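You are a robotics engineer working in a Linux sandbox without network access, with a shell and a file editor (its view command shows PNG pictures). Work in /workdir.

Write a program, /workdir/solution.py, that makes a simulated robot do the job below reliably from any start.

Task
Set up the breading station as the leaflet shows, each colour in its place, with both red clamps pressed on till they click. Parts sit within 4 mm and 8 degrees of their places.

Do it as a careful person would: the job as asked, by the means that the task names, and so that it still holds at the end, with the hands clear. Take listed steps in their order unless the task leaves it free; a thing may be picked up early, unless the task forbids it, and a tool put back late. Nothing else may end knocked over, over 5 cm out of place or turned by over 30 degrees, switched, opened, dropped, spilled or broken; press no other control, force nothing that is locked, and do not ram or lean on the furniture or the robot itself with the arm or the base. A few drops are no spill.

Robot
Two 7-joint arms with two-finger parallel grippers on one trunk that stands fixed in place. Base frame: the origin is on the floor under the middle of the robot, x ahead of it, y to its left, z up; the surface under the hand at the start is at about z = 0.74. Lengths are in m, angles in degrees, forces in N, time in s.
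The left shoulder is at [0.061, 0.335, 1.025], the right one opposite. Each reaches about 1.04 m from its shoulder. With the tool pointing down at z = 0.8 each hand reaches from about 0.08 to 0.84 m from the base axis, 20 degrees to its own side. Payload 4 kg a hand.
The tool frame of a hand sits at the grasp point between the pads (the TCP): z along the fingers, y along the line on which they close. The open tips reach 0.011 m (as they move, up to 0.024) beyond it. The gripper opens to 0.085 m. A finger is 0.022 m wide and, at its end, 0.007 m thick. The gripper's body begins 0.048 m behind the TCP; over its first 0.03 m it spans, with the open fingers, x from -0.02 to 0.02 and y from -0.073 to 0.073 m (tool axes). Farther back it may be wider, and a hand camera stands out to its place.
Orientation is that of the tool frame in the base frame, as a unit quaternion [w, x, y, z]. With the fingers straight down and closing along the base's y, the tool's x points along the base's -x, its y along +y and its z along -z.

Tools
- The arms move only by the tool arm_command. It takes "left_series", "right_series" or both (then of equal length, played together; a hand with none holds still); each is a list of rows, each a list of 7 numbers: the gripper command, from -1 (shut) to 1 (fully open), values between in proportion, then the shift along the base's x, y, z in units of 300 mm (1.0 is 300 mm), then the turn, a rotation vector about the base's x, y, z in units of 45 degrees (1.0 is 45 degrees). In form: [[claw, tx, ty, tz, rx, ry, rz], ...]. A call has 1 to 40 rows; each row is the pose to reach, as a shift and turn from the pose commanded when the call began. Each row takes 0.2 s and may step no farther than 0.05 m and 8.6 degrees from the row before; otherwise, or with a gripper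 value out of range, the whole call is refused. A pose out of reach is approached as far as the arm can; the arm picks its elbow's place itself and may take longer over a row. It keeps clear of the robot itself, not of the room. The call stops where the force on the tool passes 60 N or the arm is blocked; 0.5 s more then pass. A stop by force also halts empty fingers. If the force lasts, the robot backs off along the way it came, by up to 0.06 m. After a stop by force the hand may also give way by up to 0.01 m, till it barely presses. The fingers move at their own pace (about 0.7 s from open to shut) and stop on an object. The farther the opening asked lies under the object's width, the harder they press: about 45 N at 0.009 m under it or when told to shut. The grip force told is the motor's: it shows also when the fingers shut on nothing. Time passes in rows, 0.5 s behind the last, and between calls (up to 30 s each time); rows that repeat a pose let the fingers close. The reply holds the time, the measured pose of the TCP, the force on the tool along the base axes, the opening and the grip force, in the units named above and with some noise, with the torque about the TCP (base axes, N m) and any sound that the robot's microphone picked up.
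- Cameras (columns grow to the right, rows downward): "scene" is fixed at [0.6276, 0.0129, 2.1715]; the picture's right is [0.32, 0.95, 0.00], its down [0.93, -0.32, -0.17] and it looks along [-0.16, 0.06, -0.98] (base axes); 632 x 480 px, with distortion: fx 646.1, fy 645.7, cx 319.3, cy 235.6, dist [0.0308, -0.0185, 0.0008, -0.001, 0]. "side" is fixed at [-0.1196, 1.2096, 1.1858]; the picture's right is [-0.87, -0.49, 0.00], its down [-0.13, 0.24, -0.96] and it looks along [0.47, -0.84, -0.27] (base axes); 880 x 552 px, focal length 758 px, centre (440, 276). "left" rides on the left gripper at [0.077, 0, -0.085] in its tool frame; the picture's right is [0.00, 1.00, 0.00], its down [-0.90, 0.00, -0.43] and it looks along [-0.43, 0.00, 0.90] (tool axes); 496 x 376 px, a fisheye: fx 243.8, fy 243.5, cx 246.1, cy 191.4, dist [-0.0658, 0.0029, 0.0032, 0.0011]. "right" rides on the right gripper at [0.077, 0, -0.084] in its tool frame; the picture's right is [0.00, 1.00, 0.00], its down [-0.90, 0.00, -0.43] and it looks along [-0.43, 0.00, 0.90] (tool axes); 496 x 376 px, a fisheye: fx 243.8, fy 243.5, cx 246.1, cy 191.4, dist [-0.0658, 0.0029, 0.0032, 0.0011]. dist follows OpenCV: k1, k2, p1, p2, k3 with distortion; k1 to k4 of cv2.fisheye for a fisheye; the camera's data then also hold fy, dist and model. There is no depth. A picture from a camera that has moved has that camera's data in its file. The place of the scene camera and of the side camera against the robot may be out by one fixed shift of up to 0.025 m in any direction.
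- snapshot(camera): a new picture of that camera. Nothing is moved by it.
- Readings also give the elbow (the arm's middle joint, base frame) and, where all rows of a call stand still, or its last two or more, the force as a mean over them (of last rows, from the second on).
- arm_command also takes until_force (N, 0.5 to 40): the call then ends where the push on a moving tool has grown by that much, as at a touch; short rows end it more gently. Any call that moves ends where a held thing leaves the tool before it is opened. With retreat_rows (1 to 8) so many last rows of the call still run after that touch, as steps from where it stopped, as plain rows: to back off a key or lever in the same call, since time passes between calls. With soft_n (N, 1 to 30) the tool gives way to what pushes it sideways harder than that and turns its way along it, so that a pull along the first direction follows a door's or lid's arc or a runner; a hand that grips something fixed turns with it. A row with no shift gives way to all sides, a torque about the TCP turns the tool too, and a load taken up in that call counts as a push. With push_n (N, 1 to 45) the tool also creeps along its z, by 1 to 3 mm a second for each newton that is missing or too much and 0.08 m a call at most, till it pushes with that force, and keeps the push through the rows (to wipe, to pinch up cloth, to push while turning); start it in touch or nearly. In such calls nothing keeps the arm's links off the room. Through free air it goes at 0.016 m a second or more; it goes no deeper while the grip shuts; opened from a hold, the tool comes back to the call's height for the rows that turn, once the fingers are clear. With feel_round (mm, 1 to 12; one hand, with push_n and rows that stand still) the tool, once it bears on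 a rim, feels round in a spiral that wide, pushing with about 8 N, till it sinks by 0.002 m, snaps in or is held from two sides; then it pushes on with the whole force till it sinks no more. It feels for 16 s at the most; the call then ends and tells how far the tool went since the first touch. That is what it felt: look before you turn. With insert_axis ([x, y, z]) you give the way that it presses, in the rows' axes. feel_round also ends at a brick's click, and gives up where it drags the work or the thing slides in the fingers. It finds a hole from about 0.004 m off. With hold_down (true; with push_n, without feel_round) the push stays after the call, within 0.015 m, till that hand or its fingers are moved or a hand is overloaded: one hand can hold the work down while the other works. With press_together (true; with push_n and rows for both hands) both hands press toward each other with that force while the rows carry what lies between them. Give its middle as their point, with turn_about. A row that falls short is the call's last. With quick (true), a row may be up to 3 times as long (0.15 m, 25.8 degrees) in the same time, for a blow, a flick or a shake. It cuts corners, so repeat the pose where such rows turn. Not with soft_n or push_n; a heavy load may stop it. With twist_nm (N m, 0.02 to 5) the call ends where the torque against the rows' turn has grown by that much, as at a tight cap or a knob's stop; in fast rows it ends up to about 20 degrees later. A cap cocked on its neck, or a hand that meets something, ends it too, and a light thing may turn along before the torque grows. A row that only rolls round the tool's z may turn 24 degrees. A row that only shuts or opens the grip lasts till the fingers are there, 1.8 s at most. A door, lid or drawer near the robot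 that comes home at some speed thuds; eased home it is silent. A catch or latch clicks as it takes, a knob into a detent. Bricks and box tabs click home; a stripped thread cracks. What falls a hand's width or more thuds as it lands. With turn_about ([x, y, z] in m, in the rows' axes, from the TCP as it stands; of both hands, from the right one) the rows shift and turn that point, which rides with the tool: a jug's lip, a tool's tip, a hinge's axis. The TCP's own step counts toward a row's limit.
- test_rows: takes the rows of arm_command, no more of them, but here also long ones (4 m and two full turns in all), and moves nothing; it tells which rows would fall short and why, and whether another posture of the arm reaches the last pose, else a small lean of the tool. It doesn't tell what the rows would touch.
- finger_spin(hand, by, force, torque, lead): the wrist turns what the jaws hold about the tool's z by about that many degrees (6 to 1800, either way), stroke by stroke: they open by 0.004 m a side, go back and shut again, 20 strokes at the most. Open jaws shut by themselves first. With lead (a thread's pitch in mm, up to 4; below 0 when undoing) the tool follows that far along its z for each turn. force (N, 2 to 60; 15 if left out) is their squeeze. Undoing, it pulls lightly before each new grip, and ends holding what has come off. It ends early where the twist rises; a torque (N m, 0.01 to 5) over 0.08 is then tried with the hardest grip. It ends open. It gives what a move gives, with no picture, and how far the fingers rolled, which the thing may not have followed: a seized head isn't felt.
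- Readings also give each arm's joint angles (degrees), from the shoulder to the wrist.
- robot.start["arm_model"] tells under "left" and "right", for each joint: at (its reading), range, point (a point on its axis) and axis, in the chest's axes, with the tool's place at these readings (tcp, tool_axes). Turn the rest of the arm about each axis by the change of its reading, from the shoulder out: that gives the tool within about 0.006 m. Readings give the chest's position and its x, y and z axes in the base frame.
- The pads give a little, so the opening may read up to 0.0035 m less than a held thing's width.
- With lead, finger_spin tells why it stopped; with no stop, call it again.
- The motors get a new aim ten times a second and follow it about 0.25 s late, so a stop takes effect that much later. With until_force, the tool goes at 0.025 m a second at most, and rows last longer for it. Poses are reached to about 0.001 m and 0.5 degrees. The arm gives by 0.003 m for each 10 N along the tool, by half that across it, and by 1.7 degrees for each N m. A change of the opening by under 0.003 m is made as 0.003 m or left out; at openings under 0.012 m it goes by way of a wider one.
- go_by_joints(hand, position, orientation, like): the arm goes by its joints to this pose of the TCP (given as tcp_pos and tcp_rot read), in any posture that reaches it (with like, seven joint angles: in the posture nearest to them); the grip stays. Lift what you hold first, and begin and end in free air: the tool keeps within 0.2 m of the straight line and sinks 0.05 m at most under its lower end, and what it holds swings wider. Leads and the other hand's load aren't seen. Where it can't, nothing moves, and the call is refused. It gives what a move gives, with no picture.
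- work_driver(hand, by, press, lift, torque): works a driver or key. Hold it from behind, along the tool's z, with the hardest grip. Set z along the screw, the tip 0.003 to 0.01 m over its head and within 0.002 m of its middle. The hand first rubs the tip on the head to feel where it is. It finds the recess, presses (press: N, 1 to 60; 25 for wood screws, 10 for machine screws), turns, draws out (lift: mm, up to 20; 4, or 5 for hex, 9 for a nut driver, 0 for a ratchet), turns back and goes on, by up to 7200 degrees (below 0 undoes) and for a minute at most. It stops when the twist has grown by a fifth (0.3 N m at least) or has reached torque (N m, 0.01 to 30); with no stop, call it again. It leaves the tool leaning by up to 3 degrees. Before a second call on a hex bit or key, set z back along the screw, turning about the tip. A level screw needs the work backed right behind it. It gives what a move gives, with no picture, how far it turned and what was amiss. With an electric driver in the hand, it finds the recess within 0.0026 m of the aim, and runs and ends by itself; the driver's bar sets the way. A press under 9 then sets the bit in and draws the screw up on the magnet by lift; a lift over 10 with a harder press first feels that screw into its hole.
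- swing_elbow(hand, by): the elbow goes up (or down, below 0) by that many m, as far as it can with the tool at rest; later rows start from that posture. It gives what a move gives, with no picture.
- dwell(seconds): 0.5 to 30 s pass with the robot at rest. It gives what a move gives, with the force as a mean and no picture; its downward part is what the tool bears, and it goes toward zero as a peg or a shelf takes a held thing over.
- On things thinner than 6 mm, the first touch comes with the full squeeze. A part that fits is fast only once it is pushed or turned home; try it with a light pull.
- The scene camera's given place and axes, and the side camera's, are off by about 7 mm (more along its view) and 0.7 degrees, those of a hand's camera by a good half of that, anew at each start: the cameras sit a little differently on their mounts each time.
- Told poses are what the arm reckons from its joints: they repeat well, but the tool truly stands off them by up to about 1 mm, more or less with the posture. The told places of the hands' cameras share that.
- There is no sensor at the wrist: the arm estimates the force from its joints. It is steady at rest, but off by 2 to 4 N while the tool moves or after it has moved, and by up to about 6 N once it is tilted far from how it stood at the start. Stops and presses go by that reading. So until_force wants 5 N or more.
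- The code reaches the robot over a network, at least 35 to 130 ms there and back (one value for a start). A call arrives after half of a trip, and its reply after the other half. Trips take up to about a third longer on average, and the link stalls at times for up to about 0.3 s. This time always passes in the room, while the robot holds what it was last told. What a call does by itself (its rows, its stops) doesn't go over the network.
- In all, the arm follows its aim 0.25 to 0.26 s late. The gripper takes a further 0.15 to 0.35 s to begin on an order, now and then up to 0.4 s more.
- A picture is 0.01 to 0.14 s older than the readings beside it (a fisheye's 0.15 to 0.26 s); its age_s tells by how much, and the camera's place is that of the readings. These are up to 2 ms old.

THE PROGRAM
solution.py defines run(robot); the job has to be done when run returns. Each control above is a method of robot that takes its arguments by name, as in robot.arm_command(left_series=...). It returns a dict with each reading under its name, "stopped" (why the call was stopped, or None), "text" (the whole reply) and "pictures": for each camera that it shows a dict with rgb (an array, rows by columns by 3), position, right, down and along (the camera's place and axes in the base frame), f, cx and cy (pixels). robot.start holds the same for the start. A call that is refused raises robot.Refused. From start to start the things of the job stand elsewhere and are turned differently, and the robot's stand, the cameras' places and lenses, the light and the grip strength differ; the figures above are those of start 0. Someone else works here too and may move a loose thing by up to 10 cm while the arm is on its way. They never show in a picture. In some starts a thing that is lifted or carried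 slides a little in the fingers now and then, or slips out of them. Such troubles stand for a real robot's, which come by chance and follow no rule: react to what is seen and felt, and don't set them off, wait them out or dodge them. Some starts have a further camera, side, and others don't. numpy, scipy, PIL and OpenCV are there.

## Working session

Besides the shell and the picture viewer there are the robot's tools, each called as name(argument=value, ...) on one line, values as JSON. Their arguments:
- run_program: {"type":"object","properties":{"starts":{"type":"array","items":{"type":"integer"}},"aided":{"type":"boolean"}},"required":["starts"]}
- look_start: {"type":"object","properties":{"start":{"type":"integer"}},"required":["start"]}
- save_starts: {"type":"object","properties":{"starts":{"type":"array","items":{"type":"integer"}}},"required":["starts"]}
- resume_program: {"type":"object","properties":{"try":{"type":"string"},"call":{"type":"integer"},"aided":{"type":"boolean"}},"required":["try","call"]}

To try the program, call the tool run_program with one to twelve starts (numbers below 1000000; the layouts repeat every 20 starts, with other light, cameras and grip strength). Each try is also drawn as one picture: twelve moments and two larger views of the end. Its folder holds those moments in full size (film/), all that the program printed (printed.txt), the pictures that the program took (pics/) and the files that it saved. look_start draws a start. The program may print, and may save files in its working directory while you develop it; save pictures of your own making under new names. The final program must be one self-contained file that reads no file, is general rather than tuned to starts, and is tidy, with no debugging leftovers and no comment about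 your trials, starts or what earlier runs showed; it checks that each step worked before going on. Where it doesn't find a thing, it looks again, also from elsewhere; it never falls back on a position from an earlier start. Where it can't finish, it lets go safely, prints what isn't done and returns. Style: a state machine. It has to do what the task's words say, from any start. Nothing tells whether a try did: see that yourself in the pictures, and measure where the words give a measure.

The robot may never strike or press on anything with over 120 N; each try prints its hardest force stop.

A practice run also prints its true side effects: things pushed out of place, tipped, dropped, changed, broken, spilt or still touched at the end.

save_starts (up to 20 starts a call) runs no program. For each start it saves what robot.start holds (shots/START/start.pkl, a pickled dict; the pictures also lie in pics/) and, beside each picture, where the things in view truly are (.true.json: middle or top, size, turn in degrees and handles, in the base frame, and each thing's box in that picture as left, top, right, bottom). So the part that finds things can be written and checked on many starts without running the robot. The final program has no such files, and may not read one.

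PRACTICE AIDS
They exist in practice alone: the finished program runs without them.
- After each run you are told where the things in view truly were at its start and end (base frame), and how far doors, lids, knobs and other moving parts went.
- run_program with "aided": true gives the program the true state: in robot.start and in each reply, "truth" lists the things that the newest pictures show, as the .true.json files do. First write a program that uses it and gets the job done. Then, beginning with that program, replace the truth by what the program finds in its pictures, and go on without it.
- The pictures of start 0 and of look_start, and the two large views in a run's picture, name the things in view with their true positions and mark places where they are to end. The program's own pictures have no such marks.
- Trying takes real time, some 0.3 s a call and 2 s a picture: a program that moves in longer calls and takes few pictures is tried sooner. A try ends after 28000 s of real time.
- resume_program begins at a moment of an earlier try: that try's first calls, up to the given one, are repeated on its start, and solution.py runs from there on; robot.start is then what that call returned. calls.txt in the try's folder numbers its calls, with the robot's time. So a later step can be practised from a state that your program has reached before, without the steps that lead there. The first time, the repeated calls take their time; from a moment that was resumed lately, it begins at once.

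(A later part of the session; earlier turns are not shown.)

```bash
cd /workdir && cat src/c_vision.py
```

```text
# --------------------------------------------------------------------------------------- vision

def finger_reach(opening):
    """How far the finger tips stand beyond the TCP; they swing forward as they shut."""
    return np.sqrt(0.05715 ** 2 - (opening / 2 - 0.0049) ** 2) - 0.0325


def link(start, end, radius, half_width):
    """A box round a link of a finger, whose ends are given as (y, z) in mm."""
    y, z = np.subtract(end, start)
    middle = shift(0, *np.add(start, end) / 2 * MM) @ turn(X, np.degrees(np.arctan2(z, y)))
    return middle, np.array([half_width, np.hypot(y, z) / 2 + radius * 0.6, radius]) * MM


def finger_boxes(opening):
    y, z = opening / 2 / MM, finger_reach(opening) / MM
    crank = np.arctan2(z + 33, y - 5.7) - np.radians(56.6)
    elbow = (30.6 + 31.7 * np.cos(crank), -83.5 + 31.7 * np.sin(crank))
    finger = [box((-11, 11), (y, y + 7), (z - 38, z)),
              link((y + 5, z - 8), (y + 25, z - 49), 5, 9),
              link((y + 7.5, z - 44.5), (y + 25.5, z - 51), 6, 13.5),
              link((y + 7.5, z - 44.5), (13.2, -77.5), 6, 19.5),
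              link((y + 25.5, z - 51), elbow, 6, 13.5),
              link(elbow, (30.6, -83.5), 7, 13.5)]
    return finger + moved(turn(Z, 180), finger)


HAND_BODY = [box((-40, 40), (-40, 40), (-240, -84)), box((-30, 30), (-36, 36), (-84, -64)),
             box((-56, -20), (-18, 18), (-110, -67)), box((60, 100), (-17, 17), (-108, -68)),
             box((30, 92), (-46, 46), (-160, -130))]


def paint_maps(rgb):
    """For each paint, how much each pixel looks like it, from 0 to 1."""
    hue, sat, val = cv2.split(cv2.cvtColor(np.clip(rgb / 255, 0, 1), cv2.COLOR_RGB2HSV))
    val = val / np.percentile(val[20:220, 90:400], 80)

    def tint(middle, width, least):
        return (ramp(abs(wrap(hue - middle)), width * 1.3, width * 0.8)
                * ramp(sat, least - 0.07, least + 0.07) * ramp(val, 0.12, 0.22))

    patch = np.ones((7, 7), np.uint8)
    pits = cv2.blur(cv2.morphologyEx(val, cv2.MORPH_BLACKHAT, patch), (9, 9))
    pale = ramp(sat, 0.36, 0.2)
    return dict(
        any=np.full_like(hue, 0.5), blue=tint(217, 20, 0.27), yellow=tint(51, 12, 0.55),
        red=tint(0, 13, 0.38), purple=tint(293, 28, 0.22), green=tint(120, 35, 0.33),
        orange=tint(22, 9, 0.6), beech=tint(33, 12, 0.26) * ramp(val, 0.5, 0.7),
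        walnut=tint(20, 18, 0.14) * ramp(val, 0.88, 0.72), steel=pale,
        light=pale * ramp(val, 0.45, 0.65), white=ramp(sat, 0.45, 0.15) * ramp(val, 0.45, 0.9),
        black=ramp(sat, 0.5, 0.3) * ramp(val, 0.58, 0.42),
        dotted=ramp(pits, 0.025, 0.07) * ramp(cv2.blur(sat, (5, 5)), 0.2, 0.12)
        * ramp(cv2.blur(val, (9, 9)), 0.4, 0.55))


def sample(image, pixels):
    pixels = pixels.astype(np.float32)
    return cv2.remap(image, pixels[..., 0], pixels[..., 1], cv2.INTER_LINEAR)


class View:
    """A hand camera's picture. `mount` corrects the told pose of the camera, in its own axes."""

    def __init__(self, picture, tool, opening, mount):
        self.image = cv2.GaussianBlur(picture["rgb"].astype(np.float32), (0, 0), 0.6)
        self.focal = np.array([picture["f"], picture["fy"]])
        self.centre = np.array([picture["cx"], picture["cy"]])
        self.bend = np.array(picture["dist"])[:4]
        self.told = shift(*picture["position"])
        self.told[:3, :3] = Rotation.from_matrix(
            np.c_[picture["right"], picture["down"], picture["along"]]).as_matrix()
        self.tool = tool
        self.fingers = moved(tool, finger_boxes(opening), 1.5 * MM) + moved(tool, HAND_BODY[:2])
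        self.mount = mount
        self.paints = paint_maps(self.image)

    @property
    def camera(self):
        return self.told @ self.mount

    def project(self, points, camera=None):
        local = carry(inverse(self.camera if camera is None else camera), points)
        off = np.hypot(local[..., 0], local[..., 1]) + 1e-12
        angle = np.arctan2(off, local[..., 2])
        spread = angle * np.polyval([*self.bend[::-1], 1], angle ** 2)
        return local[..., :2] * (spread / off)[..., None] * self.focal + self.centre

    def sees(self, points, covers=()):
        """Which points are in the picture, with neither the fingers nor a cover before them."""
        pixels = self.project(points)
        inside = ((pixels > 4) & (pixels < np.array(self.image.shape[1::-1]) - 5)).all(1)
        inside &= np.linalg.norm(pixels - self.centre, axis=1) < 0.96 * self.focal[0]
        inside[inside] = ~Boxes(self.fingers + list(covers)).hide(self.camera[:3, 3], points[inside])
        return inside


@dataclass
class Edges:
    """A shape's edges in one view: where they are on the shape, and where the picture has them."""
    at: np.ndarray
    found: np.ndarray
    across: np.ndarray
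    offset: np.ndarray
    hit: np.ndarray


def visible_edges(shape, eye, fine):
    """The samples that show from an eye in the shape's frame, with their outward directions."""
    rays = unit(eye - shape.at)
    one, other = (shape.one * rays).sum(1), (shape.other * rays).sum(1)
    outline = one * other < 0
    crease = shape.crease & (np.minimum(one, other) > 0)
    printed = (shape.one == shape.other).all(1)
    keep = (outline | crease & ~(printed & (one < 0.25))) & (fine | ~shape.fine)
    out = np.where(outline[:, None], shape.one + shape.other, shape.other - shape.one)
    out[printed] = Z * np.sign(shape.one[printed, 2:])
    sense = np.where(outline | printed, shape.sense, shape.one[:, 2] > 0.5)
    paint = np.where(outline | printed, shape.paint, "any")
    columns = [column[keep] for column in (shape.at, shape.along, out, sense, paint)]
    if hasattr(shape, "dome"):
        middle, radius = shape.dome
        ray = unit(eye - middle)
        start = unit(np.cross(ray, (0.3, 0.5, 0.8)))
        out = np.array([turn(ray, angle)[:3, :3] @ start for angle in range(0, 360, 10)])
        out = out[out[:, 1] > 0.1]
        dome = (middle + radius * out, np.cross(ray, out), out, np.zeros(len(out)),
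                np.full(len(out), "any"))
        columns = [np.concatenate(pair) for pair in zip(columns, dome)]
    return columns


def find_edges(shape, pose, view, reach, covers):
    """Looks for each visible edge within `reach` pixels of where the pose puts it."""
    eye = carry(inverse(pose), view.camera[:3, 3])
    columns = visible_edges(shape, eye, fine=reach < 3.5)
    seen = view.sees(carry(pose, columns[0]), covers)
    seen &= ~Boxes(shape.hiders).hide(eye, columns[0], slack=4 * MM)
    if not seen.any():
        return None
    at, along, out, sense, paint = (column[seen] for column in columns)
    pixels, ahead, beside = view.project(carry(pose, [at, at + along * 1e-4, at + out * 1e-4]))
    along = unit(ahead - pixels)
    across = along[:, ::-1] * (1, -1)
    across *= np.where(((beside - pixels) * across).sum(1) < 0, -1, 1)[:, None]
    steps = np.arange(-reach - 3, reach + 3.1, 0.5)
    lines = pixels[:, None] + steps[:, None] * across[:, None]
    profile = sum(sample(view.image, lines + k * along[:, None]) for k in (-1, 0, 1)) / 3
    slope = profile[:, 6:-4] - profile[:, 4:-6]
    strength = np.linalg.norm(slope, axis=2) * (sense[:, None] * slope.sum(2) <= 0)
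    like = np.zeros(lines.shape[:2])
    for name in set(paint):
        like[paint == name] = sample(view.paints[name], lines[paint == name])
    before, level, after = strength[:, :-2], strength[:, 1:-1], strength[:, 2:]
    inside, outside, steps = like[:, 2:-10], like[:, 10:-2], steps[6:-6]
    merit = (np.sqrt(level) * (level > before) * (level >= after) * (level > 4)
             * (0.25 + inside) * (1.25 - outside) * np.exp(-0.5 * (steps / reach) ** 2))
    best = np.arange(len(at)), merit.argmax(1)
    offset = steps[best[1]] + 0.25 * (before - after)[best] / ((before + after - 2 * level)[best] - 1e-9)
    hit = merit[best] > 0
    offset = np.where(hit, offset, 0)
    return Edges(at, pixels + offset[:, None] * across, across, offset, hit)


def nudge(step):
    """A small move: a shift in mm, then a rotation vector in degrees."""
    return shift(*(step[:3] * MM)) @ turn(step[3:], 1)


@dataclass
class Fit:
    pose: np.ndarray
    support: float      # the share of the visible edges that the pictures bear out
    count: int          # how many edge samples were visible
    colour: float = 0.0

    @property
    def merit(self):
        return self.support * np.sqrt(ramp(self.colour, 0, 0.7)) * min(1, self.count / 40)


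def refine(shape, guess, views, play, reaches=(4, 3, 2, 1.5), covers=(), axes=None,
           start=(0,) * 6, mount=False):
    """Fits a shape to its edges in the views.

    `play` tells how far it may be off the guess: three shifts in mm and three turns in degrees,
    about `axes` (by default the base's, through its middle). The fit begins at `start`, in the
    same terms. A common bias of the edges is fitted along, and with `mount` the camera's mount.
    """
    if axes is None:
        axes = shift(*carry(guess, shape.middle))
    local = inverse(axes) @ guess
    spread = np.array([*play, 0.3] + [4, 4, 4, 0.5, 0.5, 0.5] * mount)
    state = np.r_[start, np.zeros(len(spread) - 6)]
    first_mount = views[0].mount.copy()

    def misses(values, matches):
        pose = axes @ nudge(values[:6]) @ local
        correction = first_mount @ nudge(values[7:]) if mount else None
        return values[6] + np.concatenate([
            ((view.project(carry(pose, edges.at), view.told @ correction if mount else None)
              - edges.found) * edges.across).sum(1)[edges.hit] for view, edges in matches])

    for reach in (*reaches, None):
        pose = axes @ nudge(state[:6]) @ local
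        if mount:
            views[0].mount[:] = first_mount @ nudge(state[7:])
        matches = [(view, find_edges(shape, pose, view, reach or 2.5, covers)) for view in views]
        matches = [(view, edges) for view, edges in matches if edges]
        if not any(edges.hit.any() for _, edges in matches):
            return Fit(pose, 0.0, 0)
        if reach is None:
            break
        share = np.concatenate([np.full(edges.hit.sum(), min(1, 60 / len(edges.at)))
                                for _, edges in matches])
        miss = misses(state, matches)
        slopes = np.stack([(misses(state + step, matches) - miss) / 0.01
                           for step in 0.01 * np.eye(len(state))], 1)
        step = np.zeros(len(state))
        for scale in np.array([0.8, 0.5, 0.3, 0.3]) * reach:
            weight = share / (0.4 * reach) ** 2 / (1 + ((miss + slopes @ step) / scale) ** 2) ** 2
            step = -np.linalg.solve(slopes.T * weight @ slopes + np.diag(spread ** -2),
                                    slopes.T * weight @ miss + state / spread ** 2)
        state += step
    close = np.concatenate([edges.hit * ramp(abs(edges.offset - state[6]), 1.5, 0.5)
                            for _, edges in matches])
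    return Fit(pose, close.mean(), len(close), colour_match(shape, pose, views, covers))


def fit_near(shape, guess, views, tight, loose, covers, axes=None):
    """Keeps close to the guess, unless a fit with loose play is borne out clearly better."""
    kept = refine(shape, guess, views, tight, (4, 3, 2, 1.5), covers, axes)
    if kept.support > 0.88:
        return kept
    steps = [sign * 1.4 * play * axis for play, axis in zip(loose, np.eye(6)) for sign in (1, -1)
             if play >= 5]
    freed = refine(shape, guess, views, loose, (6, 4, 3, 2, 1.5), covers, axes)
    for start in steps:
        if freed.support < 0.85:
            other = refine(shape, guess, views, loose, (6, 4, 3, 2, 1.5), covers, axes, start)
            freed = max(freed, other, key=lambda fit: fit.merit)
    return freed if freed.support > kept.support + 0.1 else kept


def colour_match(shape, pose, views, covers):
    """How well the spots that show have their paints, from 0 to 1."""
    spots = [spot for spot in shape.spots if spot[2] > 0]
    points = carry(pose, [at for at, _, _ in spots])
    body = Boxes(moved(pose, shape.solids))
    total, count = 0.025, 0.05
    for view in views:
        pixels = np.round(view.project(points)).astype(int)
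        shown = view.sees(points, covers) & ~body.hide(view.camera[:3, 3], points, wholly=True)
        for (_, paint, weight), (u, v) in itertools.compress(zip(spots, pixels), shown):
            total, count = total + weight * view.paints[paint][v, u], count + weight
    return total / count


class Overhead:
    """Views redrawn as seen from straight above, on level planes, for a search over all poses."""

    CELL = 2.5 * MM

    def __init__(self, views, middle, radius):
        self.views = views
        self.cells = 4 * int(np.ceil(radius / self.CELL / 2))
        self.origin = np.array(middle[:2]) - (self.cells - 1) / 2 * self.CELL
        self.cache = {}

    def warps(self, z):
        """For each view, the pixels of the plane at half a cell's pitch, and the cells it sees."""
        if z not in self.cache:
            marks = (4 * np.arange(self.cells // 4) + 1.5) * self.CELL
            points = np.stack(np.meshgrid(marks + self.origin[0], marks + self.origin[1], [z]), -1)[:, :, 0]
            self.cache[z] = []
            for view in self.views:
                seen = view.sees(points.reshape(-1, 3)).reshape(points.shape[:2]).astype(np.float32)
                seen *= unit(view.camera[:3, 3] - points)[..., 2] ** 2
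                self.cache[z].append((cv2.resize(view.project(points).astype(np.float32), None, fx=8, fy=8),
                                      cv2.resize(seen, None, fx=4, fy=4)))
        return self.cache[z]

    def layer(self, z, name):
        """The mean over the views of a paint, or of the edges' doubled direction, at a height."""
        if (z, name) not in self.cache:
            total, count = 0, 0.05
            for view, (pixels, seen) in zip(self.views, self.warps(z)):
                if name == "edges":
                    image = sample(view.image, pixels)
                    gx, gy = cv2.Sobel(image, -1, 1, 0) / 8, cv2.Sobel(image, -1, 0, 1) / 8
                    xx, xy, yy = (cv2.pyrDown((a * b) @ np.ones(3, np.float32))
                                  for a, b in ((gx, gx), (gx, gy), (gy, gy)))
                    values = (xx - yy + 2j * xy) / (xx + yy + 60)
                else:
                    values = cv2.pyrDown(sample(view.paints[name], pixels))
                total, count = total + values * seen, count + seen
            self.cache[z, name] = total / count
        return self.cache[z, name]

    def template(self, shape, rest):
        """Terms (point, layer, weight) that add up to how well the shape fits, seen from above."""
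        eye = carry(inverse(rest), (0.001, 0.002, 10))
        at, along, *_ = visible_edges(shape, eye, fine=False)
        at, along = carry(rest, at), along @ rest[:3, :3].T
        level = np.flatnonzero((abs(along[:, 2]) < 0.3) & (at[:, 2] > 4 * MM))
        level = level[np.linspace(0, len(level) - 1, min(len(level), 90)).astype(int)]
        terms = [(at[i], "edges", -complex(*along[i, :2]) ** 2 / len(level)) for i in level]
        return terms + [(carry(rest, at), paint, weight) for at, paint, weight in shape.spots]

    def search(self, shape, rest, floor, count):
        """The likeliest poses of a shape that rests on a floor in the given way."""
        terms = self.template(shape, rest)
        span = max(np.hypot(*at[:2]) for at, _, _ in terms)
        spin = shape.spin if lean(rest) < 1 else 360
        headings = np.linspace(0, spin, int(np.ceil(spin / np.clip(0.3 / span, 2, 15))), endpoint=False) \
            if spin else [0]
        pad, size = int(span / self.CELL) + 2, self.cells
        best, which = np.full((size, size), -9, np.float32), np.zeros((size, size))
        keys = [(round((floor + at[2]) / 0.004) * 0.004, name) for at, name, _ in terms]
        layers = {key: [np.pad(half, pad).astype(np.float32) for half in
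                        (np.real(self.layer(*key)), np.imag(self.layer(*key)))] for key in set(keys)}
        for angle in headings:
            score = np.zeros((size, size), np.float32)
            spun = np.exp(1j * np.radians(angle))
            for (at, name, weight), key in zip(terms, keys):
                place = complex(*at[:2]) * spun / self.CELL
                row, column = pad + round(place.imag), pad + round(place.real)
                factor = weight * spun ** 2 if name == "edges" else complex(weight)
                for layer, part in zip(layers[key], (factor.real, factor.imag)):
                    if part:
                        cv2.scaleAdd(layer[row:row + size, column:column + size], part, score, score)
            which[score > best] = angle
            best = np.maximum(best, score)
        rows, columns = np.nonzero(best >= cv2.dilate(best, np.ones((5, 5), np.uint8)))
        order = np.argsort(-best[rows, columns])[:count]
        return [(best[r, c], shift(*(self.origin + np.array([c, r]) * self.CELL), floor)
                 @ turn(Z, which[r, c]) @ rest) for r, c in zip(rows[order], columns[order])]
```

```bash
cd /workdir && cat src/d_hand.py src/e_parts.py
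```

```text
# ---------------------------------------------------------------------------------------- hands

DOWN = turn(Y, 180)
CAMERA = shift(0.077, 0, -0.085) @ turn(Y, -25.5)
FULL_OPENING = 0.085


def route(poses, pace=30 * MM):
    """The poses after the first, with steps put in between that are short enough for one row."""
    rows = []
    for start, end in zip(poses, poses[1:]):
        way, spin = end[:3, 3] - start[:3, 3], turn_between(start, end)
        count = int(np.ceil(max(np.linalg.norm(way) / pace, np.linalg.norm(spin) / 7.5, 1e-6)))
        for share in np.arange(1, count + 1) / count:
            rows.append(turn(spin, share) @ start)
            rows[-1][:3, 3] = start[:3, 3] + share * way
    return rows


def raised(pose, height):
    return shift(z=max(0.0, height - pose[2, 3])) @ pose


class Hand:
    """One arm with its gripper and camera."""

    UPPER_ARM, FOREARM, WRIST = 0.42, 0.314, 0.31
    NEAREST, FARTHEST = 0.255, 0.715       # the wrist's working range, from the shoulder

    def __init__(self, robot, name):
        self.robot, self.name = robot, name
        self.side = 1 if name == "left" else -1
        joints = robot.start["arm_model"][name]
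        self.shoulder = np.add(robot.start["chest position"], joints["point"][1])
        self.mount = np.eye(4)
        self.calibrated = False
        self.clicked = False
        self.asked = FULL_OPENING
        self.read(robot.start)

    def read(self, reply):
        w, *xyz = reply[f"{self.name}_tcp_rot"]
        self.pose = shift(*reply[f"{self.name}_tcp_pos"])
        self.pose[:3, :3] = Rotation.from_quat([*xyz, w]).as_matrix()
        self.opening = float(np.clip(reply[f"{self.name}_gripper_width"], 0, FULL_OPENING))
        self.elbow = np.array(reply[f"{self.name}_elbow"])
        self.force = np.array(reply[f"{self.name}_contact_force"])
        self.clicked |= any(sound in reply["text"].partition("heard")[2] for sound in ("snap", "click"))
        self.reply = reply

    def look(self):
        reply = self.robot.snapshot(camera=self.name)
        return View(reply["pictures"][self.name], self.pose, self.opening, self.mount)

    def follow(self, poses, settle=2, **options):
        """Goes through the poses, one to a row, and tells whether nothing stopped it."""
        poses = list(poses) + [poses[-1]] * settle
        while poses:
            rows = []
            for pose in poses[:40]:
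                spin = turn_between(self.pose, pose)
                if np.linalg.norm(spin) > 165:
                    break
                way = pose[:3, 3] - self.pose[:3, 3]
                rows.append([float(value) for value in
                             (2 * self.asked / FULL_OPENING - 1, *way / 0.3, *spin / 45)])
            self.read(self.robot.arm_command(**{f"{self.name}_series": rows}, **options))
            if self.reply["stopped"] or gap(self.pose, poses[len(rows) - 1])[0] > 0.01:
                return False
            poses = poses[len(rows):]
        return True

    def move(self, *poses, pace=30 * MM, **options):
        return self.follow(route([self.pose, *poses], pace), **options)

    def grip(self, opening):
        self.asked = min(opening, FULL_OPENING)
        self.follow([self.pose], settle=1)

    def ease(self):
        """Gives way till the tool barely presses."""
        for _ in range(8):
            if np.linalg.norm(self.force) > 8:
                self.follow([shift(*(0.25 * MM * self.force)) @ self.pose], settle=1)

    def feel_in(self, force, width):
        """Feels round for the opening under what it holds, and presses that down into it."""
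        self.follow([self.pose], push_n=force, feel_round=width, insert_axis=[0, 0, -1])
        self.ease()

    def wrist(self, pose):
        """The wrist's place for a pose of the tool, from the shoulder."""
        return pose[:3, 3] - self.WRIST * pose[:3, 2] - self.shoulder

    def wrist_angles(self, pose, elbow=None):
        """The wrist's bend and roll for a pose of the tool; by default with the elbow up."""
        wrist = self.wrist(pose)
        if elbow is None:
            span, ahead = np.linalg.norm(wrist), unit(wrist)
            along = min(self.UPPER_ARM, (self.UPPER_ARM ** 2 - self.FOREARM ** 2 + span ** 2) / (2 * span))
            elbow = along * ahead + np.sqrt(self.UPPER_ARM ** 2 - along ** 2) * unit(Z - ahead[2] * ahead)
        x, y, z = unit(wrist - elbow) @ pose[:3, :3]
        return np.degrees(np.arccos(z)), np.degrees(np.arctan2(-y, x))

    def strain(self, pose):
        """How near a pose comes to the arm's limits: 0 is at ease, infinite is beyond them."""
        span = np.linalg.norm(self.wrist(pose))
        bend, roll = self.wrist_angles(pose)
        if not (self.NEAREST < span < self.FARTHEST and 12 < bend < 108 and abs(roll) < 168):
            return np.inf
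        return float(2 * ramp(span, 0.65, self.FARTHEST) ** 2 + ramp(span, 0.33, self.NEAREST)
                     + ramp(abs(roll), 140, 168) + 2 * ramp(bend, 35, 12) + ramp(bend, 95, 108))

    def within_reach(self, pose, margin=0.0):
        """The pose, moved level toward the shoulder or away from it as far as need be."""
        wrist = self.wrist(pose)
        span = np.clip(np.linalg.norm(wrist), self.NEAREST + margin, self.FARTHEST - margin)
        level = np.sqrt(max(span ** 2 - wrist[2] ** 2, 0.0))
        return shift(*(level * unit(wrist[:2]) - wrist[:2])) @ pose

    def bearing(self, point):
        return np.degrees(np.arctan2(*(point - self.shoulder)[1::-1]))

    def swing(self, target):
        """Poses from here to a target, turning the way round that the wrist's roll allows."""
        start = self.pose
        actual = self.wrist_angles(start, self.elbow - self.shoulder)[1]
        roll = actual + wrap(self.wrist_angles(start)[1] - actual)
        expected = (roll - self.wrist_angles(target)[1]
                    + self.bearing(target[:3, 3]) - self.bearing(start[:3, 3]))
        yaw = expected + wrap(heading(target @ DOWN) - heading(start @ DOWN) - expected)
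        tip = turn_between(start, turn(Z, -yaw) @ target)
        way = target[:3, 3] - start[:3, 3]
        count = int(max(np.linalg.norm(way) / 0.028, np.hypot(yaw, np.linalg.norm(tip)) / 7)) + 1
        poses = []
        for share in np.arange(count + 1) / count:
            poses.append(turn(Z, share * yaw) @ turn(tip, share) @ start)
            poses[-1][:3, 3] = start[:3, 3] + share * way
        return poses

    def viewpoint(self, point, roll, pitch, distance):
        """A pose of the tool from which the camera looks at a point."""
        pose = shift(*point) @ turn(Z, self.bearing(point) + 180 - roll) @ turn(Y, pitch) @ DOWN
        return self.within_reach(pose @ turn(Y, -25.5) @ shift(z=-distance) @ inverse(CAMERA), 0.03)
# ---------------------------------------------------------------- the parts, in the leaflet's order

@dataclass
class Grasp:
    pose: np.ndarray    # the tool in the part's frame
    width: float        # what the fingers span
    opening: float      # how far they open to reach it and to let it go
    cost: float


@dataclass(eq=False)
class Part:
    name: str
    step: int
    shape: Shape
    grasps: list
    seat: np.ndarray            # its place in the base's frame
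    mouth: float                # how far above that place it enters its opening
    snaps: bool = False         # it has to be pressed till it clicks
    rack: list = ()             # the room taken by what it stands in at first, in its own frame
    pose: np.ndarray = None     # where it is, as far as known
    merit: float = 0.0          # of the fit that found it there
    last: np.ndarray = None     # where it was before it got lost
    stand: list = ()            # its rack, where it was seen
    placed: bool = False
    setbacks: int = 0

    def lose(self):
        if self.pose is not None:
            self.last, self.pose, self.merit, self.placed = self.pose, None, 0.0, False


def spot(x, y, z):
    return shift(x * MM, y * MM, z * MM)


def pinches(frame, closings, tilts, width, beyond, play=18, cost=0.0):
    """Grasps at a frame, with sizes in mm. The fingers close along its y, turned by each of the
    closings; the tool tilts about that line, and the tips reach beyond the frame's origin."""
    back = shift(z=beyond * MM - finger_reach(width * MM))
    return [Grasp(frame @ turn(Z, closing) @ turn(Y, tilt) @ DOWN @ back, width * MM,
                  min((width + play) * MM, FULL_OPENING), cost + (tilt / 30) ** 2)
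            for closing, tilt in itertools.product(closings, tilts)]


def clears_bowl(grasp, shape):
    """Whether the fingers pass a spoon's bowl on their way to the handle."""
    bowl = [turn(Z, round_) @ turn(Y, up) @ (shape.radius, 0, 0, 1)
            for round_, up in itertools.product(range(0, 181, 15), range(-90, 91, 15))]
    bowl = np.array(bowl)[:, :3] + Z * shape.bowl
    fingers = finger_boxes(grasp.width) + finger_boxes(grasp.opening)
    return Boxes(moved(grasp.pose, fingers)).clearance(bowl) > 2.5 * MM


def station_parts():
    tilts, all_round = range(-40, 41, 10), range(0, 360, 15)
    pan_grasps = [grasp for side, wall in ((0, 60.7), (90, 48.2), (180, 60.7), (270, 48.2))
                  for grasp in pinches(turn(Z, side) @ spot(0, wall, 33) @ turn(X, -5), (0, 180),
                                       tilts, 2.6, 8)]
    grid_grasps = pinches(spot(0, 0, 33), all_round, tilts, 14, 10)
    clamp_grasps = [grasp for z, cost in ((12, 0), (16.5, 0.8))
                    for closings, width in (((90, 270), 40), ((0, 180), 26))
                    for grasp in pinches(spot(0, 0, z), closings, tilts, width, 6, 14, cost)]
    sign_grasps = [grasp for x in (0, -13, 13, -26, 26) for grasp in
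                   pinches(spot(x, 0, 73), (0, 180), range(-50, 51, 10), 5, 10, cost=abs(x) / 60)]
    shaker_grasps = pinches(spot(0, 0, 77), all_round, tilts, 36.6, 10, play=14)

    parts = []
    for x, paint in zip(BAYS, ("white", "blue", "yellow")):
        parts += [
            Part(f"{paint} pan", 2, pan_shape(paint), pan_grasps, spot(x, BAY_Y, FLOOR), 10 * MM),
            Part(f"grid for the {paint} pan", 3, GRID, grid_grasps, spot(x, BAY_Y, FLOOR + 4), 36 * MM),
            Part(f"{paint} sign", 5, sign_shape(paint), sign_grasps, spot(x, SLOT_Y, FLOOR), 20 * MM,
                 rack=[box((-45, 45), (-14, 14), (0, 19))])]
    for x, side in zip(POSTS, ("left", "right")):
        parts.append(Part(f"{side} clamp", 4, CLAMP, clamp_grasps, spot(x, BAY_Y, SHOULDER), 13 * MM,
                          snaps=True))
    for x, paint in zip(SHAKER_HOLES, ("blue", "black", "purple")):
        parts.append(Part(f"{paint} shaker", 6, shaker_shape(paint), shaker_grasps,
                          spot(x, HOLE_Y, FLOOR), 24 * MM))
    for x, (paint, *size) in zip(SPOON_HOLES, (("green", 13.5, 114), ("orange", 19.5, 126.5))):
        shape = spoon_shape(paint, *size)
        radius = shape.radius / MM
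        grasps = pinches(spot(0, radius / 2, shape.bowl / MM), (0, 180), tilts, radius,
                         radius - 2.5, play=16)
        parts.append(Part(f"{paint} spoon", 7, shape, grasps, spot(x, HOLE_Y, FLOOR), 24 * MM,
                          rack=[box((-17, 17), (-14, 14), (0, 19))]))
    return sorted(parts, key=lambda part: part.step)


BASE, GRID, CLAMP = base_shape(), grid_shape(), clamp_shape()
BLOCK, TRAY = block_shape(), tray_shape()
```

```bash
cd /workdir && cat src/f_bench.py
```

```text
# ------------------------------------------------------------------------- what is known of the bench

TRAY_FLOOR = TABLE + 4 * MM
HOVER = 0.07            # how far back from a grasp the hand stops to look
GOOD_FIT, SURE_FIT = 0.55, 0.68     # what it takes to confirm a pose, and to believe a new one


@functools.lru_cache
def hand_points(opening):
    return np.concatenate([surface_points(finger_boxes(opening)), surface_points(HAND_BODY, 0.014)])


def levelled(shape, pose):
    """The pose set upright on the tray, if it is within a measuring error of that."""
    if abs(pose[2, 3] - TRAY_FLOOR) > 2 * MM or lean(pose) > 2:
        return pose
    middle = carry(pose, shape.middle)
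    return shift(*middle[:2], TRAY_FLOOR) @ turn(Z, heading(pose)) @ shift(*-shape.middle[:2])


@dataclass
class Plan:
    hand: Hand
    grasp: Grasp
    goal: np.ndarray    # where the part is to go, in the base's frame
    cost: float


class Bench:
    def __init__(self):
        self.base = None
        self.trays = []
        self.parts = station_parts()

    def part_solids(self, without=None):
        return [solid for part in self.parts if part is not without and part.pose is not None
                for solid in moved(part.pose, part.shape.solids)]

    def solids(self, without=None):
        stands = [solid for part in self.parts for solid in part.stand]
        return moved(self.base, BASE.solids) + stands + self.part_solids(without)

    def leaflet(self):
        """The room behind the base, where the leaflet leans."""
        foot = shift(self.base[0, 3] + 0.2, self.base[1, 3], TABLE) @ turn(Y, 20)
        return moved(foot, [box((0, 200), (-220, 220), (0, 320))])

    def obstacles(self, without=None, wary=False):
        """All that is known. Trays not found may be anywhere, and so may parts if it is wary."""
        unknown = 0 if len(self.trays) == 2 else 12
        if self.base is None or wary and any(part.pose is None for part in self.parts):
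            unknown = 135
        room = moved(shift(z=TABLE), [box((150, 1200), (-1200, 1200), (-50, unknown))])
        if self.base is not None:
            room += self.solids(without) + self.leaflet()
        return Boxes(room + [solid for tray in self.trays for solid in moved(tray, TRAY.solids)])

    def find_base(self, view, middle):
        """Looks for the base, with the parts that it carries, and tells whether it is there."""
        def covers(pose):
            return [solid for part in self.parts if part.pose is not None for solid in moved(
                pose @ inverse(self.base) @ part.pose if part.placed else part.pose, part.shape.solids)]

        guesses = Overhead([view], middle, 0.36).search(BASE, np.eye(4), TABLE, 4)
        fit = max((refine(BASE, pose, [view], (20, 20, 2, 0.1, 0.1, 5), (8, 6, 4, 3, 2), covers(pose))
                   for _, pose in guesses), key=lambda fit: fit.support)
        if fit.support > SURE_FIT and fit.count > 100:
            self.move_base(fit.pose)
        return fit.support > SURE_FIT and fit.count > 100

    def calibrate(self, views):
        """Fits the camera's mount and the base together, and tells whether that worked."""
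        fit = refine(BASE, self.base, views, (10, 10, 2, 0.1, 0.1, 3),
                     (12, 9, 6, 4, 3, 2, 1.5, 1.5, 1.5), self.part_solids(), mount=True)
        if fit.support > 0.75:
            self.move_base(fit.pose)
        else:
            views[0].mount[:] = np.eye(4)
        return fit.support > 0.75

    def move_base(self, pose):
        for part in self.parts:
            if part.placed:
                part.pose = pose @ inverse(self.base) @ part.pose
        self.base = pose

    def track_base(self, views):
        """Follows the base by new views, and tells whether they bear it out."""
        fit = refine(BASE, self.base, views, (4, 4, 0.2, 0.05, 0.05, 1), (5, 3, 2, 1.5),
                     self.part_solids())
        if fit.support > 0.55 and fit.count > 40:
            self.move_base(fit.pose)
        return fit.support > 0.55

    def track(self, part, views):
        """Follows a part at rest, and tells whether the views and the newest of them bear it out."""
        covers = self.solids(part)
        fit = fit_near(part.shape, levelled(part.shape, part.pose), views,
                       (3, 3, 0.4, 0.7, 0.7, 5), (6, 6, 3, 3, 3, 15), covers)
        newest = refine(part.shape, fit.pose, views[-1:], [0.5] * 6, (2,), covers)
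        if fit.merit < GOOD_FIT or newest.count > 15 and newest.support < 0.5:
            return False
        part.pose = fit.pose
        return True

    def identify(self, views, middle, radius):
        """Looks in the views for all parts whose place is not known for sure, and for a tray."""
        overhead = Overhead(views, middle, radius)
        for part in self.parts:
            if part.merit < 0.85 and not part.placed:
                guesses = [pose for _, pose in overhead.search(part.shape, np.eye(4), TRAY_FLOOR, 6)]
                self.try_poses(part, guesses, views)
        fit = max((refine(TRAY, pose, views, (10, 10, 0.3, 0.2, 0.2, 3), (6, 4, 3, 2), self.solids())
                   for _, pose in overhead.search(TRAY, np.eye(4), TABLE, 3)), key=lambda fit: fit.merit)
        if fit.merit > 0.6:
            self.trays = [tray for tray in self.trays if gap(tray, fit.pose)[0] > 0.22] + [fit.pose]

    def try_poses(self, part, guesses, views):
        """Takes the guess that fits best as the part's pose, if it fits well enough."""
        shape, covers = part.shape, self.solids(part)
        others = Boxes(self.part_solids(part) + self.leaflet())

        def best(poses, reaches):
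            fits = [refine(shape, pose, views, (10, 10, 3, 3, 3, 20), reaches,
                           covers + moved(pose, part.rack)) for pose in poses]
            free = [fit for fit in fits if np.mean(others.distances(carry(fit.pose, shape.points)) < 0) < 0.1]
            return max(free, key=lambda fit: fit.merit, default=Fit(np.eye(4), 0, 0))

        fit = best(guesses, (4, 3, 2, 1.5))
        if shape.spin == 360 and fit.merit > 0.2:
            pivot = shift(z=shape.middle[2])
            fit = best([fit.pose] + [fit.pose @ pivot @ turn(Z, angle) @ turn(X, -3) @ inverse(pivot)
                                     for angle in range(0, 360, 30)], (10, 7, 5, 3, 2, 1.5))
        if fit.merit > max(SURE_FIT, part.merit):
            part.pose, part.merit, part.stand = fit.pose, fit.merit, moved(fit.pose, part.rack)

    def misplacement(self, part, goal, views):
        """Finds a part near a goal. Gives its distance and angle from there, or None if unseen."""
        goal = self.base @ goal
        fit = fit_near(part.shape, goal, views, (1, 1, 0.5, 1, 1, 2), (5, 5, 5, 4, 4, 8),
                       self.solids(part))
        if fit.support < GOOD_FIT or fit.colour < 0.2:
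            return None
        part.pose = fit.pose
        return gap(*(pose @ shift(*part.shape.middle) for pose in (fit.pose, goal)))

    def next_plan(self, parts, hands, at_work):
        """The easiest of the parts to seat next. Parts that are alike may change places for that."""
        plans = []
        for part, twin in itertools.product(parts, parts):
            if twin.shape is part.shape:
                goals = [part.seat @ turn(Z, angle) for angle in range(0, 360, part.shape.spin or 90)]
                plans.append((self.plan(twin, goals, hands, at_work), part, twin))
        plan, part, twin = min(plans, key=lambda entry: entry[0].cost if entry[0] else np.inf)
        part.pose, twin.pose = twin.pose, part.pose
        return part, plan

    def plan(self, part, goals, hands, at_work):
        """The easiest way for either hand to take a part to one of the goals, if there is any."""
        options = []
        for hand, grasp in itertools.product(hands, part.grasps):
            take = part.pose @ grasp.pose
            cost = grasp.cost + max(hand.strain(take), hand.strain(shift(z=0.07) @ take))
            if cost == np.inf or lean(take @ DOWN) > 60:
                continue
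            for goal in goals:
                put = self.base @ goal @ grasp.pose
                strain = max(hand.strain(put), hand.strain(shift(z=0.07) @ put))
                roll = abs(hand.wrist_angles(put)[1] - hand.wrist_angles(take)[1])
                options.append(Plan(hand, grasp, goal,
                                    cost + strain + roll / 400 + 0.2 * (hand is not at_work)))
        obstacles, best = self.obstacles(part), None
        for option in sorted(options, key=lambda option: option.cost):
            if option.cost >= (best.cost if best else np.inf):
                break
            room = min(self.room(obstacles, pose @ option.grasp.pose, option.grasp)
                       for pose in (part.pose, self.base @ option.goal))
            option.cost += 2 * ramp(room, 8 * MM, 1 * MM) ** 2 if room > 1 * MM else np.inf
            if option.cost < (best.cost if best else np.inf):
                best = option
        return best

    @staticmethod
    def room(obstacles, tool, grasp):
        """The least clearance of a hand that comes to a pose along its axis and leaves it upward."""
        open_, shut = hand_points(grasp.opening), hand_points(grasp.width)
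        stations = [(tool @ shift(z=-back), open_) for back in (0, 0.02, 0.04, HOVER)]
        stations += [(shift(z=up) @ tool, shut) for up in (0, 0.025, 0.05)]
        stations += [(shift(z=0.03) @ tool @ shift(z=-HOVER), open_)]
        least = np.inf
        for pose, points in stations:
            least = min(least, obstacles.clearance(carry(pose, points)))
            if least < 1 * MM:
                break
        return least
```

```bash
cd /workdir && cat src/g_job.py src/z_dev.py
```

```text
# ------------------------------------------------------------------------------ the state machine

class State(Enum):
    SURVEY = auto()
    CHOOSE = auto()
    SEARCH = auto()
    APPROACH = auto()
    GRASP = auto()
    CARRY = auto()
    FIND_BASE = auto()
    INSERT = auto()
    PRESS = auto()
    RELEASE = auto()
    INSPECT = auto()
    REVIEW = auto()
    FINISH = auto()


class Job:
    TOUCH = 8           # the force at which a careful move stops, in N
    SETBACKS = 9        # how many a part may have before the job is given up

    def __init__(self, robot):
        self.robot = robot
        self.hands = [Hand(robot, "left"), Hand(robot, "right")]
        self.bench = Bench()
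        self.hand = None    # the hand at work; the other one is parked
        self.part = None
        self.plan = None
        self.views = []     # of the part, on the way to it
        self.hold = None    # the held part's pose in the tool's frame
        self.base_losses = 0
        self.jams = 0       # how often the held part has missed its opening

    def run(self):
        state = State.SURVEY
        while state:
            state = getattr(self, state.name.lower())()

    def setback(self, why, then):
        print(f"{self.part.name}: {why}")
        self.part.setbacks += 1
        return then if self.part.setbacks < self.SETBACKS else State.FINISH

    # Moving and looking

    def travel(self, hand, target, land=True):
        """Goes over whatever is in between, no higher than that takes, and down to a pose."""
        points, held = hand_points(round(max(hand.asked, hand.opening), 3)), None
        if self.hold is not None:
            points, held = np.concatenate([points, carry(self.hold, self.part.shape.points)]), self.part
        obstacles, way = self.bench.obstacles(held, wary=True), hand.swing(target)
        ends = np.array([way[0][2, 3], target[2, 3]])
        for height in np.arange(min(ends.min(), 1.1), 1.12, 0.012):
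            lifts = np.linspace(*np.maximum(height - ends, 0), len(way))
            over = [hand.within_reach(shift(z=lift) @ pose) for lift, pose in zip(lifts, way)]
            if all(obstacles.clearance(carry(pose, points)) > 0.02 for pose in over):
                break
        return hand.move(*over, *[target] * land)

    def use(self, hand):
        """Puts a hand to work, with the other one out of its way."""
        if hand is not self.hand:
            self.park(self.hands[hand is self.hands[0]])
            self.hand = hand

    def park(self, hand):
        pose = shift(0.3, 0.62 * hand.side, 1.05)
        roll = np.clip(hand.wrist_angles(hand.pose, hand.elbow - hand.shoulder)[1], -90, 90)
        self.travel(hand, pose @ turn(Z, hand.bearing(pose[:3, 3]) + 180 - roll) @ DOWN)

    def tour(self, stops):
        """Pictures from a row of viewpoints, each a point, the wrist's roll, a pitch and a distance."""
        views = []
        for stop in stops:
            pose = self.hand.within_reach(raised(self.hand.viewpoint(*stop), 0.91), 0.02)
            self.travel(self.hand, pose, land=False)
            views.append(self.hand.look())
        return views

    def glance(self, hover):
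        """A picture from beside a hovering pose, to see what shows only edge-on from there."""
        sides = [shift(z=0.03) @ hover @ shift(y=y) for y in (-0.06, 0.06)]
        side = min(sides, key=lambda pose: np.linalg.norm(self.hand.wrist(pose)))
        self.travel(self.hand, side, land=False)
        return self.hand.look()

    def scan(self, middle):
        corners = ((-1, -1, 100), (-1, 1, 40), (1, 1, -40), (1, -1, -100))
        views = self.tour([(np.array([middle[0] + 0.07 * x, middle[1] + 0.05 * y, TRAY_FLOOR + 0.03]), roll, 12, 0.27)
                           for x, y, roll in corners])
        self.bench.identify(views, middle, 0.28)

    def see_hold(self, view):
        """Finds how the part sits in the fingers, and tells whether it does."""
        part, hand = self.part, self.hand
        part.pose = hand.pose @ self.hold
        if hand.opening < self.plan.grasp.width / 2:
            return False
        pads = hand.pose @ shift(z=finger_reach(hand.opening) - 0.01)
        fit = fit_near(part.shape, part.pose, [view], (0.7, 0.7, 0.7, 1.5, 1.5, 1.5),
                       (5, 1, 5, 3, 7, 4), self.bench.solids(part), pads)
        if fit.support > 0.45:
            part.pose, self.hold = fit.pose, inverse(hand.pose) @ fit.pose
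        return True

    def over_goal(self, height):
        return shift(z=height) @ self.bench.base @ self.plan.goal @ inverse(self.hold)

    def let_go(self):
        hand = self.hand
        self.hold = None
        hand.grip(self.plan.grasp.opening)
        hand.move(hand.pose @ shift(z=-0.02), pace=7 * MM, settle=0)
        hand.move(hand.pose @ shift(z=0.02 - HOVER))

    def dropped(self):
        self.let_go()
        return self.setback("it is not in the fingers", State.SEARCH)

    # The states

    def survey(self):
        """Checks each hand's camera against the base, and finds the parts on that hand's side."""
        bench = self.bench
        stops = ((0, 130, -15, 0.3), (120, 110, 22, 0.19), (0, 60, 25, 0.24), (-120, 0, 20, 0.19),
                 (0, -30, -15, 0.3), (110, -70, 15, 0.21), (-110, -120, 22, 0.21), (0, -135, 0, 0.27))
        for hand in self.hands:
            if hand.calibrated:
                continue
            self.use(hand)
            if bench.base is None:
                return State.FIND_BASE
            hand.calibrated = bench.calibrate(self.tour(
                [(carry(bench.base, (x * MM, 0, DECK * MM)), *rest) for x, *rest in stops]))
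            if not hand.calibrated:
                return State.FIND_BASE
            self.scan((0.48, bench.base[1, 3] + 0.35 * hand.side))
        return State.CHOOSE

    def find_base(self):
        """Looks for the base from one viewpoint after another."""
        self.base_losses += 1
        middle = (0.5, 0.05) if self.bench.base is None else self.bench.base[:2, 3]
        for y, roll in ((0, 120), (0, 30), (-0.12, -30), (0.12, -110), (-0.25, 100), (0.25, 0)):
            point = np.array([middle[0], middle[1] + y, TABLE])
            view, = self.tour([(point, roll, 15, 0.36)])
            if self.base_losses < 7 and self.bench.find_base(view, point):
                return State.SURVEY if self.hold is None else State.CARRY
        print("The base was not found.")
        return State.FINISH

    def choose(self):
        """Picks the next part of the first step that is not complete."""
        waiting = [part for part in self.bench.parts if not part.placed]
        if not waiting:
            return State.REVIEW
        waiting = [part for part in waiting if part.step == waiting[0].step]
        for self.part in waiting:
            if self.part.pose is None:
                return State.SEARCH
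        self.part, self.plan = self.bench.next_plan(waiting, self.hands, self.hand)
        return State.APPROACH if self.plan else self.setback("no way to take it", State.SEARCH)

    def search(self):
        part = self.part
        part.lose()
        middle = part.last[:2, 3] if part.last is not None else (0.48, 0.4 if part.step in (2, 6) else -0.3)
        self.use(self.hands[int(middle[1] < 0)])
        self.scan(middle)
        if part.pose is None:
            part.setbacks += 2
            return self.setback("not found", State.CHOOSE)
        return State.CHOOSE

    def approach(self):
        """Brings the hand over the part, and makes sure that it is still there."""
        part, grasp, hand = self.part, self.plan.grasp, self.plan.hand
        self.use(hand)
        hand.asked = grasp.opening
        planned, back = part.pose, grasp.pose @ shift(z=-HOVER)
        self.views = [self.glance(part.pose @ back)]
        if not self.bench.track(part, self.views):
            return self.setback("not where it was", State.SEARCH)
        if not self.travel(hand, part.pose @ back):
            return self.setback("the hand did not get there", State.CHOOSE)
        self.views.append(hand.look())
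        if not self.bench.track(part, self.views):
            return self.setback("not where it was", State.SEARCH)
        distance, angle = gap(planned, part.pose)
        if distance > 5 * MM or angle > 8:
            return self.setback("it has moved", State.CHOOSE)
        return State.GRASP

    def grasp(self):
        """Goes down around the part, looks once more, shuts the fingers and lifts it a little."""
        part, grasp, hand = self.part, self.plan.grasp, self.hand
        take = part.pose @ grasp.pose
        hand.move(take @ shift(z=-0.035), settle=1)
        hand.move(take, pace=5 * MM, until_force=self.TOUCH)
        there = self.bench.track(part, self.views + [hand.look()])
        distance, angle = gap(hand.pose, part.pose @ grasp.pose)
        if not there or distance > 4 * MM or angle > 6:
            self.let_go()
            return self.setback("not between the fingers", State.SEARCH)
        if distance > 0.7 * MM or angle > 1:
            hand.move(part.pose @ grasp.pose, until_force=self.TOUCH)
        hand.grip(0.0)
        if abs(hand.opening - grasp.width) > min(5 * MM, grasp.width * 0.7):
            self.let_go()
            return self.setback("the fingers did not shut on it", State.SEARCH)
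        self.hold, self.jams = inverse(hand.pose) @ part.pose, 0
        hand.move(shift(z=0.03) @ hand.pose, pace=6 * MM)
        return State.CARRY if self.see_hold(hand.look()) else self.dropped()

    def carry(self):
        """Brings the part just over its opening, checking it and the base on the way."""
        part, hand = self.part, self.hand
        for height in (0.04, 0.006):
            target = self.over_goal(part.mouth + height)
            arrived = self.travel(hand, target) if height > 0.01 else hand.move(target, pace=12 * MM)
            view = hand.look()
            if not self.see_hold(view):
                return self.dropped()
            if not arrived:
                return self.setback("the hand did not get there", State.CARRY)
            if not self.bench.track_base([view]):
                return self.setback("the base is not where it was", State.FIND_BASE)
        return State.INSERT

    def insert(self):
        """Lowers the part into its opening, and makes sure of that before it is let go."""
        part, hand = self.part, self.hand
        hand.clicked = False
        hand.move(self.over_goal(part.mouth + 3 * MM), settle=1)
        hand.move(self.over_goal(0), pace=2.5 * MM, until_force=self.TOUCH)
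        allowed = (6 if part.snaps else 3.5) * MM
        if hand.pose[2, 3] - self.over_goal(0)[2, 3] > allowed and (self.jams or part.step in (4, 6, 7)):
            hand.feel_in(self.TOUCH, min(2 + self.jams, 4))
        if not self.see_hold(hand.look()):
            self.let_go()
            return State.INSPECT
        distance, angle = gap(part.pose, self.bench.base @ self.plan.goal)
        if distance < allowed and angle < 5:
            return State.PRESS if part.snaps else State.RELEASE
        return self.withdraw("it did not go in")

    def withdraw(self, why):
        self.jams += 1
        self.hand.move(raised(self.hand.pose, self.over_goal(self.part.mouth + 0.01)[2, 3]), pace=6 * MM)
        return self.setback(why, State.CARRY)

    def press(self):
        """Presses a clamp down, gently at first, till it clicks."""
        hand = self.hand
        for force in (20, 40):
            if not hand.clicked:
                hand.move(shift(z=-0.03) @ hand.pose, pace=1.5 * MM, settle=0, until_force=force)
                hand.ease()
        if not hand.clicked:
            hand.feel_in(45, 1)
        return State.RELEASE if hand.clicked else self.withdraw("it did not click")

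    def release(self):
        self.part.pose = self.hand.pose @ self.hold
        self.let_go()
        return State.INSPECT

    def inspect(self):
        """Checks from two sides that the part has come to rest in its place."""
        views = [self.hand.look()]
        views.append(self.glance(self.hand.pose))
        self.bench.track_base(views)
        return self.judge(self.plan.goal, views) or State.CHOOSE

    def judge(self, goal, views):
        """Notes whether the part is in its place; if not, gives the state that mends that."""
        part = self.part
        off = self.bench.misplacement(part, goal, views)
        part.placed = bool(off) and off[0] < 3.3 * MM and off[1] < 6.5
        if not off:
            return self.setback("not seen in its place", State.SEARCH)
        if not part.placed:
            return self.setback(f"{off[0] / MM:.1f} mm and {off[1]:.0f} degrees off", State.CHOOSE)

    def review(self):
        """Checks the whole station once more."""
        bench = self.bench
        stops = ((110, 40, 15, 0.26), (0, 100, 20, 0.26), (-110, 0, 15, 0.26), (0, -100, 20, 0.26))
        views = self.tour([(carry(bench.base, (x * MM, 0.02, 0.06)), *rest) for x, *rest in stops])
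        bench.track_base(views)
        for self.part in bench.parts:
            turned = heading(inverse(bench.base @ self.part.seat) @ self.part.pose)
            spin = self.part.shape.spin or 1
            state = self.judge(self.part.seat @ turn(Z, spin * round(turned / spin)), views)
            if state:
                return state
        return State.FINISH

    def finish(self):
        if self.hold is not None:
            self.hand.move(shift(z=-0.2) @ self.hand.pose, pace=5 * MM, until_force=self.TOUCH)
            self.let_go()
        for hand in self.hands:
            self.park(hand)
        left = [part.name for part in self.bench.parts if not part.placed]
        print("Not done: " + ", ".join(left) if left else "The breading station is set up.")


def run(robot):
    Job(robot).run()


# ---- dev wrapper
import pickle as _pk, time as _time, traceback as _tb
_LOG = open("log.txt", "w") if __name__ != "offline" else None
_VIEWS = []
_J = {}
def _log(*a): print(*a, file=_LOG, flush=True)
def _fmt(T): return 'None' if T is None else '[%.1f %.1f %.1f] h%.1f l%.1f' % (*(T[:3, 3] * 1000), heading(T), lean(T))
def _tfmt(T): return '[%.1f %.1f %.1f] h%.0f l%.0f' % (*(T[:3, 3] * 1000), heading(T @ DOWN), lean(T @ DOWN))
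def _ffmt(f): return '%s sup %.2f n %d col %.2f merit %.2f' % (_fmt(f.pose), f.support, f.count, f.colour, f.merit)
_print = print
def print(*a, **k):
    _print(*a, **k)
    if 'file' not in k: _print('##', *a, file=_LOG, flush=True)
class _Robot:
    def __init__(s, r): s._r = r; s.start = r.start; s.n = 0; s.Refused = r.Refused
    def __getattr__(s, name):
        def call(**k):
            s.n += 1
            d = getattr(s._r, name)(**k)
            if name == 'snapshot':
                j = _J['job']; h = j.hands[k['camera'] == 'right']; p = dict(d['pictures'][k['camera']])
                p['png'] = cv2.imencode('.jpg', p.pop('rgb')[:, :, ::-1], [1, 97, cv2.IMWRITE_JPEG_SAMPLING_FACTOR, cv2.IMWRITE_JPEG_SAMPLING_FACTOR_444])[1]
                p.update(tool=h.pose, opening=h.opening, hand=h.name, mount=h.mount.copy(), call=s.n, state=_J.get('state'), part=j.part and j.part.name,
                         hold=j.hold, base=j.bench.base, poses={q.name: q.pose for q in j.bench.parts}, racks=[b for q in j.bench.parts for b in q.stand], trays=list(j.bench.trays), placed=[q.name for q in j.bench.parts if q.placed], truth=d.get('truth'))
                _VIEWS.append(p); _log('   %d view %d' % (s.n, len(_VIEWS) - 1))
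            elif name == 'arm_command':
                n = [q for q in k if q.endswith('series')][0][:-7]; rows = k[n + '_series']
                opt = {a: b for a, b in k.items() if not a.endswith('series')}
                extra = [l for l in d['text'].split('\n') if not l.startswith(('left_', 'right_', 't:', 'chest')) and l.strip() and 'joints allow' not in l and not l.startswith('stopped')]
                _log('   %d t%.0f %s %d rows %s -> %s F%s w%.1f j%s %s %s' % (s.n, d['t'], n[0], len(rows), opt or '', d[n + '_tcp_pos'], d[n + '_contact_force'], d[n + '_gripper_width'] * 1000,
                     np.round(d[n + '_joint angles']).astype(int).tolist(), ('STOPPED ' + str(d['stopped'])[:75]) if d['stopped'] else '', ' | '.join(extra)[:400]))
            else: _log('   %d %s %s' % (s.n, name, d['text'][:600]))
            return d
        return call
def _wrap(cls, name, after):
    f = getattr(cls, name)
    def g(self, *a, **k):
        r = f(self, *a, **k); after(self, r, *a, **k); return r
    setattr(cls, name, g)
def _state(name):
    f = getattr(Job, name)
    def g(self):
        _J['state'] = name; _log('==', name, self.part.name if self.part else '', 'real %.0f' % (_time.time() - _J['t0'])); return f(self)
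    setattr(Job, name, g)
for _s in State: _state(_s.name.lower())
_FITS = []
_refine = refine
def refine(*a, **k):
    f = _refine(*a, **k); _FITS.append(f); return f
_fit_near = fit_near
def fit_near(shape, guess, *a, **k):
    n = len(_FITS); f = _fit_near(shape, guess, *a, **k); kept = _FITS[n]
    axes = a[4] if len(a) > 4 else shift(*carry(guess, shape.middle))
    e = inverse(axes) @ f.pose @ inverse(guess) @ axes
    _log('      fit', 'kept' if f is kept else 'FREED (kept %.2f)' % kept.support, _ffmt(f), 'sh', (e[:3, 3] * 1000).round(1), 'tn', Rotation.from_matrix(e[:3, :3]).as_rotvec(degrees=True).round(1), 'tries', len(_FITS) - n)
    return f
_wrap(Bench, 'track', lambda s, r, part, *a, **k: _log('   track', part.name, r, 'newest %.2f n %d' % (_FITS[-1].support, _FITS[-1].count)))
_wrap(Bench, 'track_base', lambda s, r, *a, **k: _log('   base', r, _ffmt(_FITS[-1])))
_wrap(Bench, 'misplacement', lambda s, r, part, *a, **k: _log('   off', part.name, r and '%.1f mm %.1f deg' % (r[0] * 1000, r[1])))
_wrap(Bench, 'find_base', lambda s, r, *a, **k: _log('   find base', r, _ffmt(max(_FITS[-4:], key=lambda f: f.support))))
_wrap(Bench, 'calibrate', lambda s, r, v: _log('   calibrate', r, _ffmt(_FITS[-1]), (v[0].mount[:3, 3] * 1000).round(2), (Rotation.from_matrix(v[0].mount[:3, :3]).as_rotvec() * 1000).round(1)))
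_wrap(Bench, 'identify', lambda s, r, *a, **k: _log('   identify missing:', [p.name for p in s.parts if p.pose is None], 'trays', [_fmt(t) for t in s.trays]))
_wrap(Bench, 'try_poses', lambda s, r, part, *a, **k: [_log('   found', part.name, _ffmt(f)) for f in _FITS[-60:] if f.pose is part.pose])
_wrap(Bench, 'next_plan', lambda s, rr, *a, **k: (lambda part, r: _log('   plan', part.name, _fmt(part.pose), r and '%s cost %.2f grasp %s goal %s' % (r.hand.name, r.cost, _tfmt(r.grasp.pose), _fmt(r.goal))))(*rr))
def run(robot):
    _J['t0'] = _time.time()
    j = _J['job'] = Job(_Robot(robot))
    try:
        _dev_setup(j)
        j.run()
    except Exception:
        print(_tb.format_exc())
    finally:
        _pk.dump(_VIEWS, open('views.pkl', 'wb'))
def _dev_setup(j): pass
```

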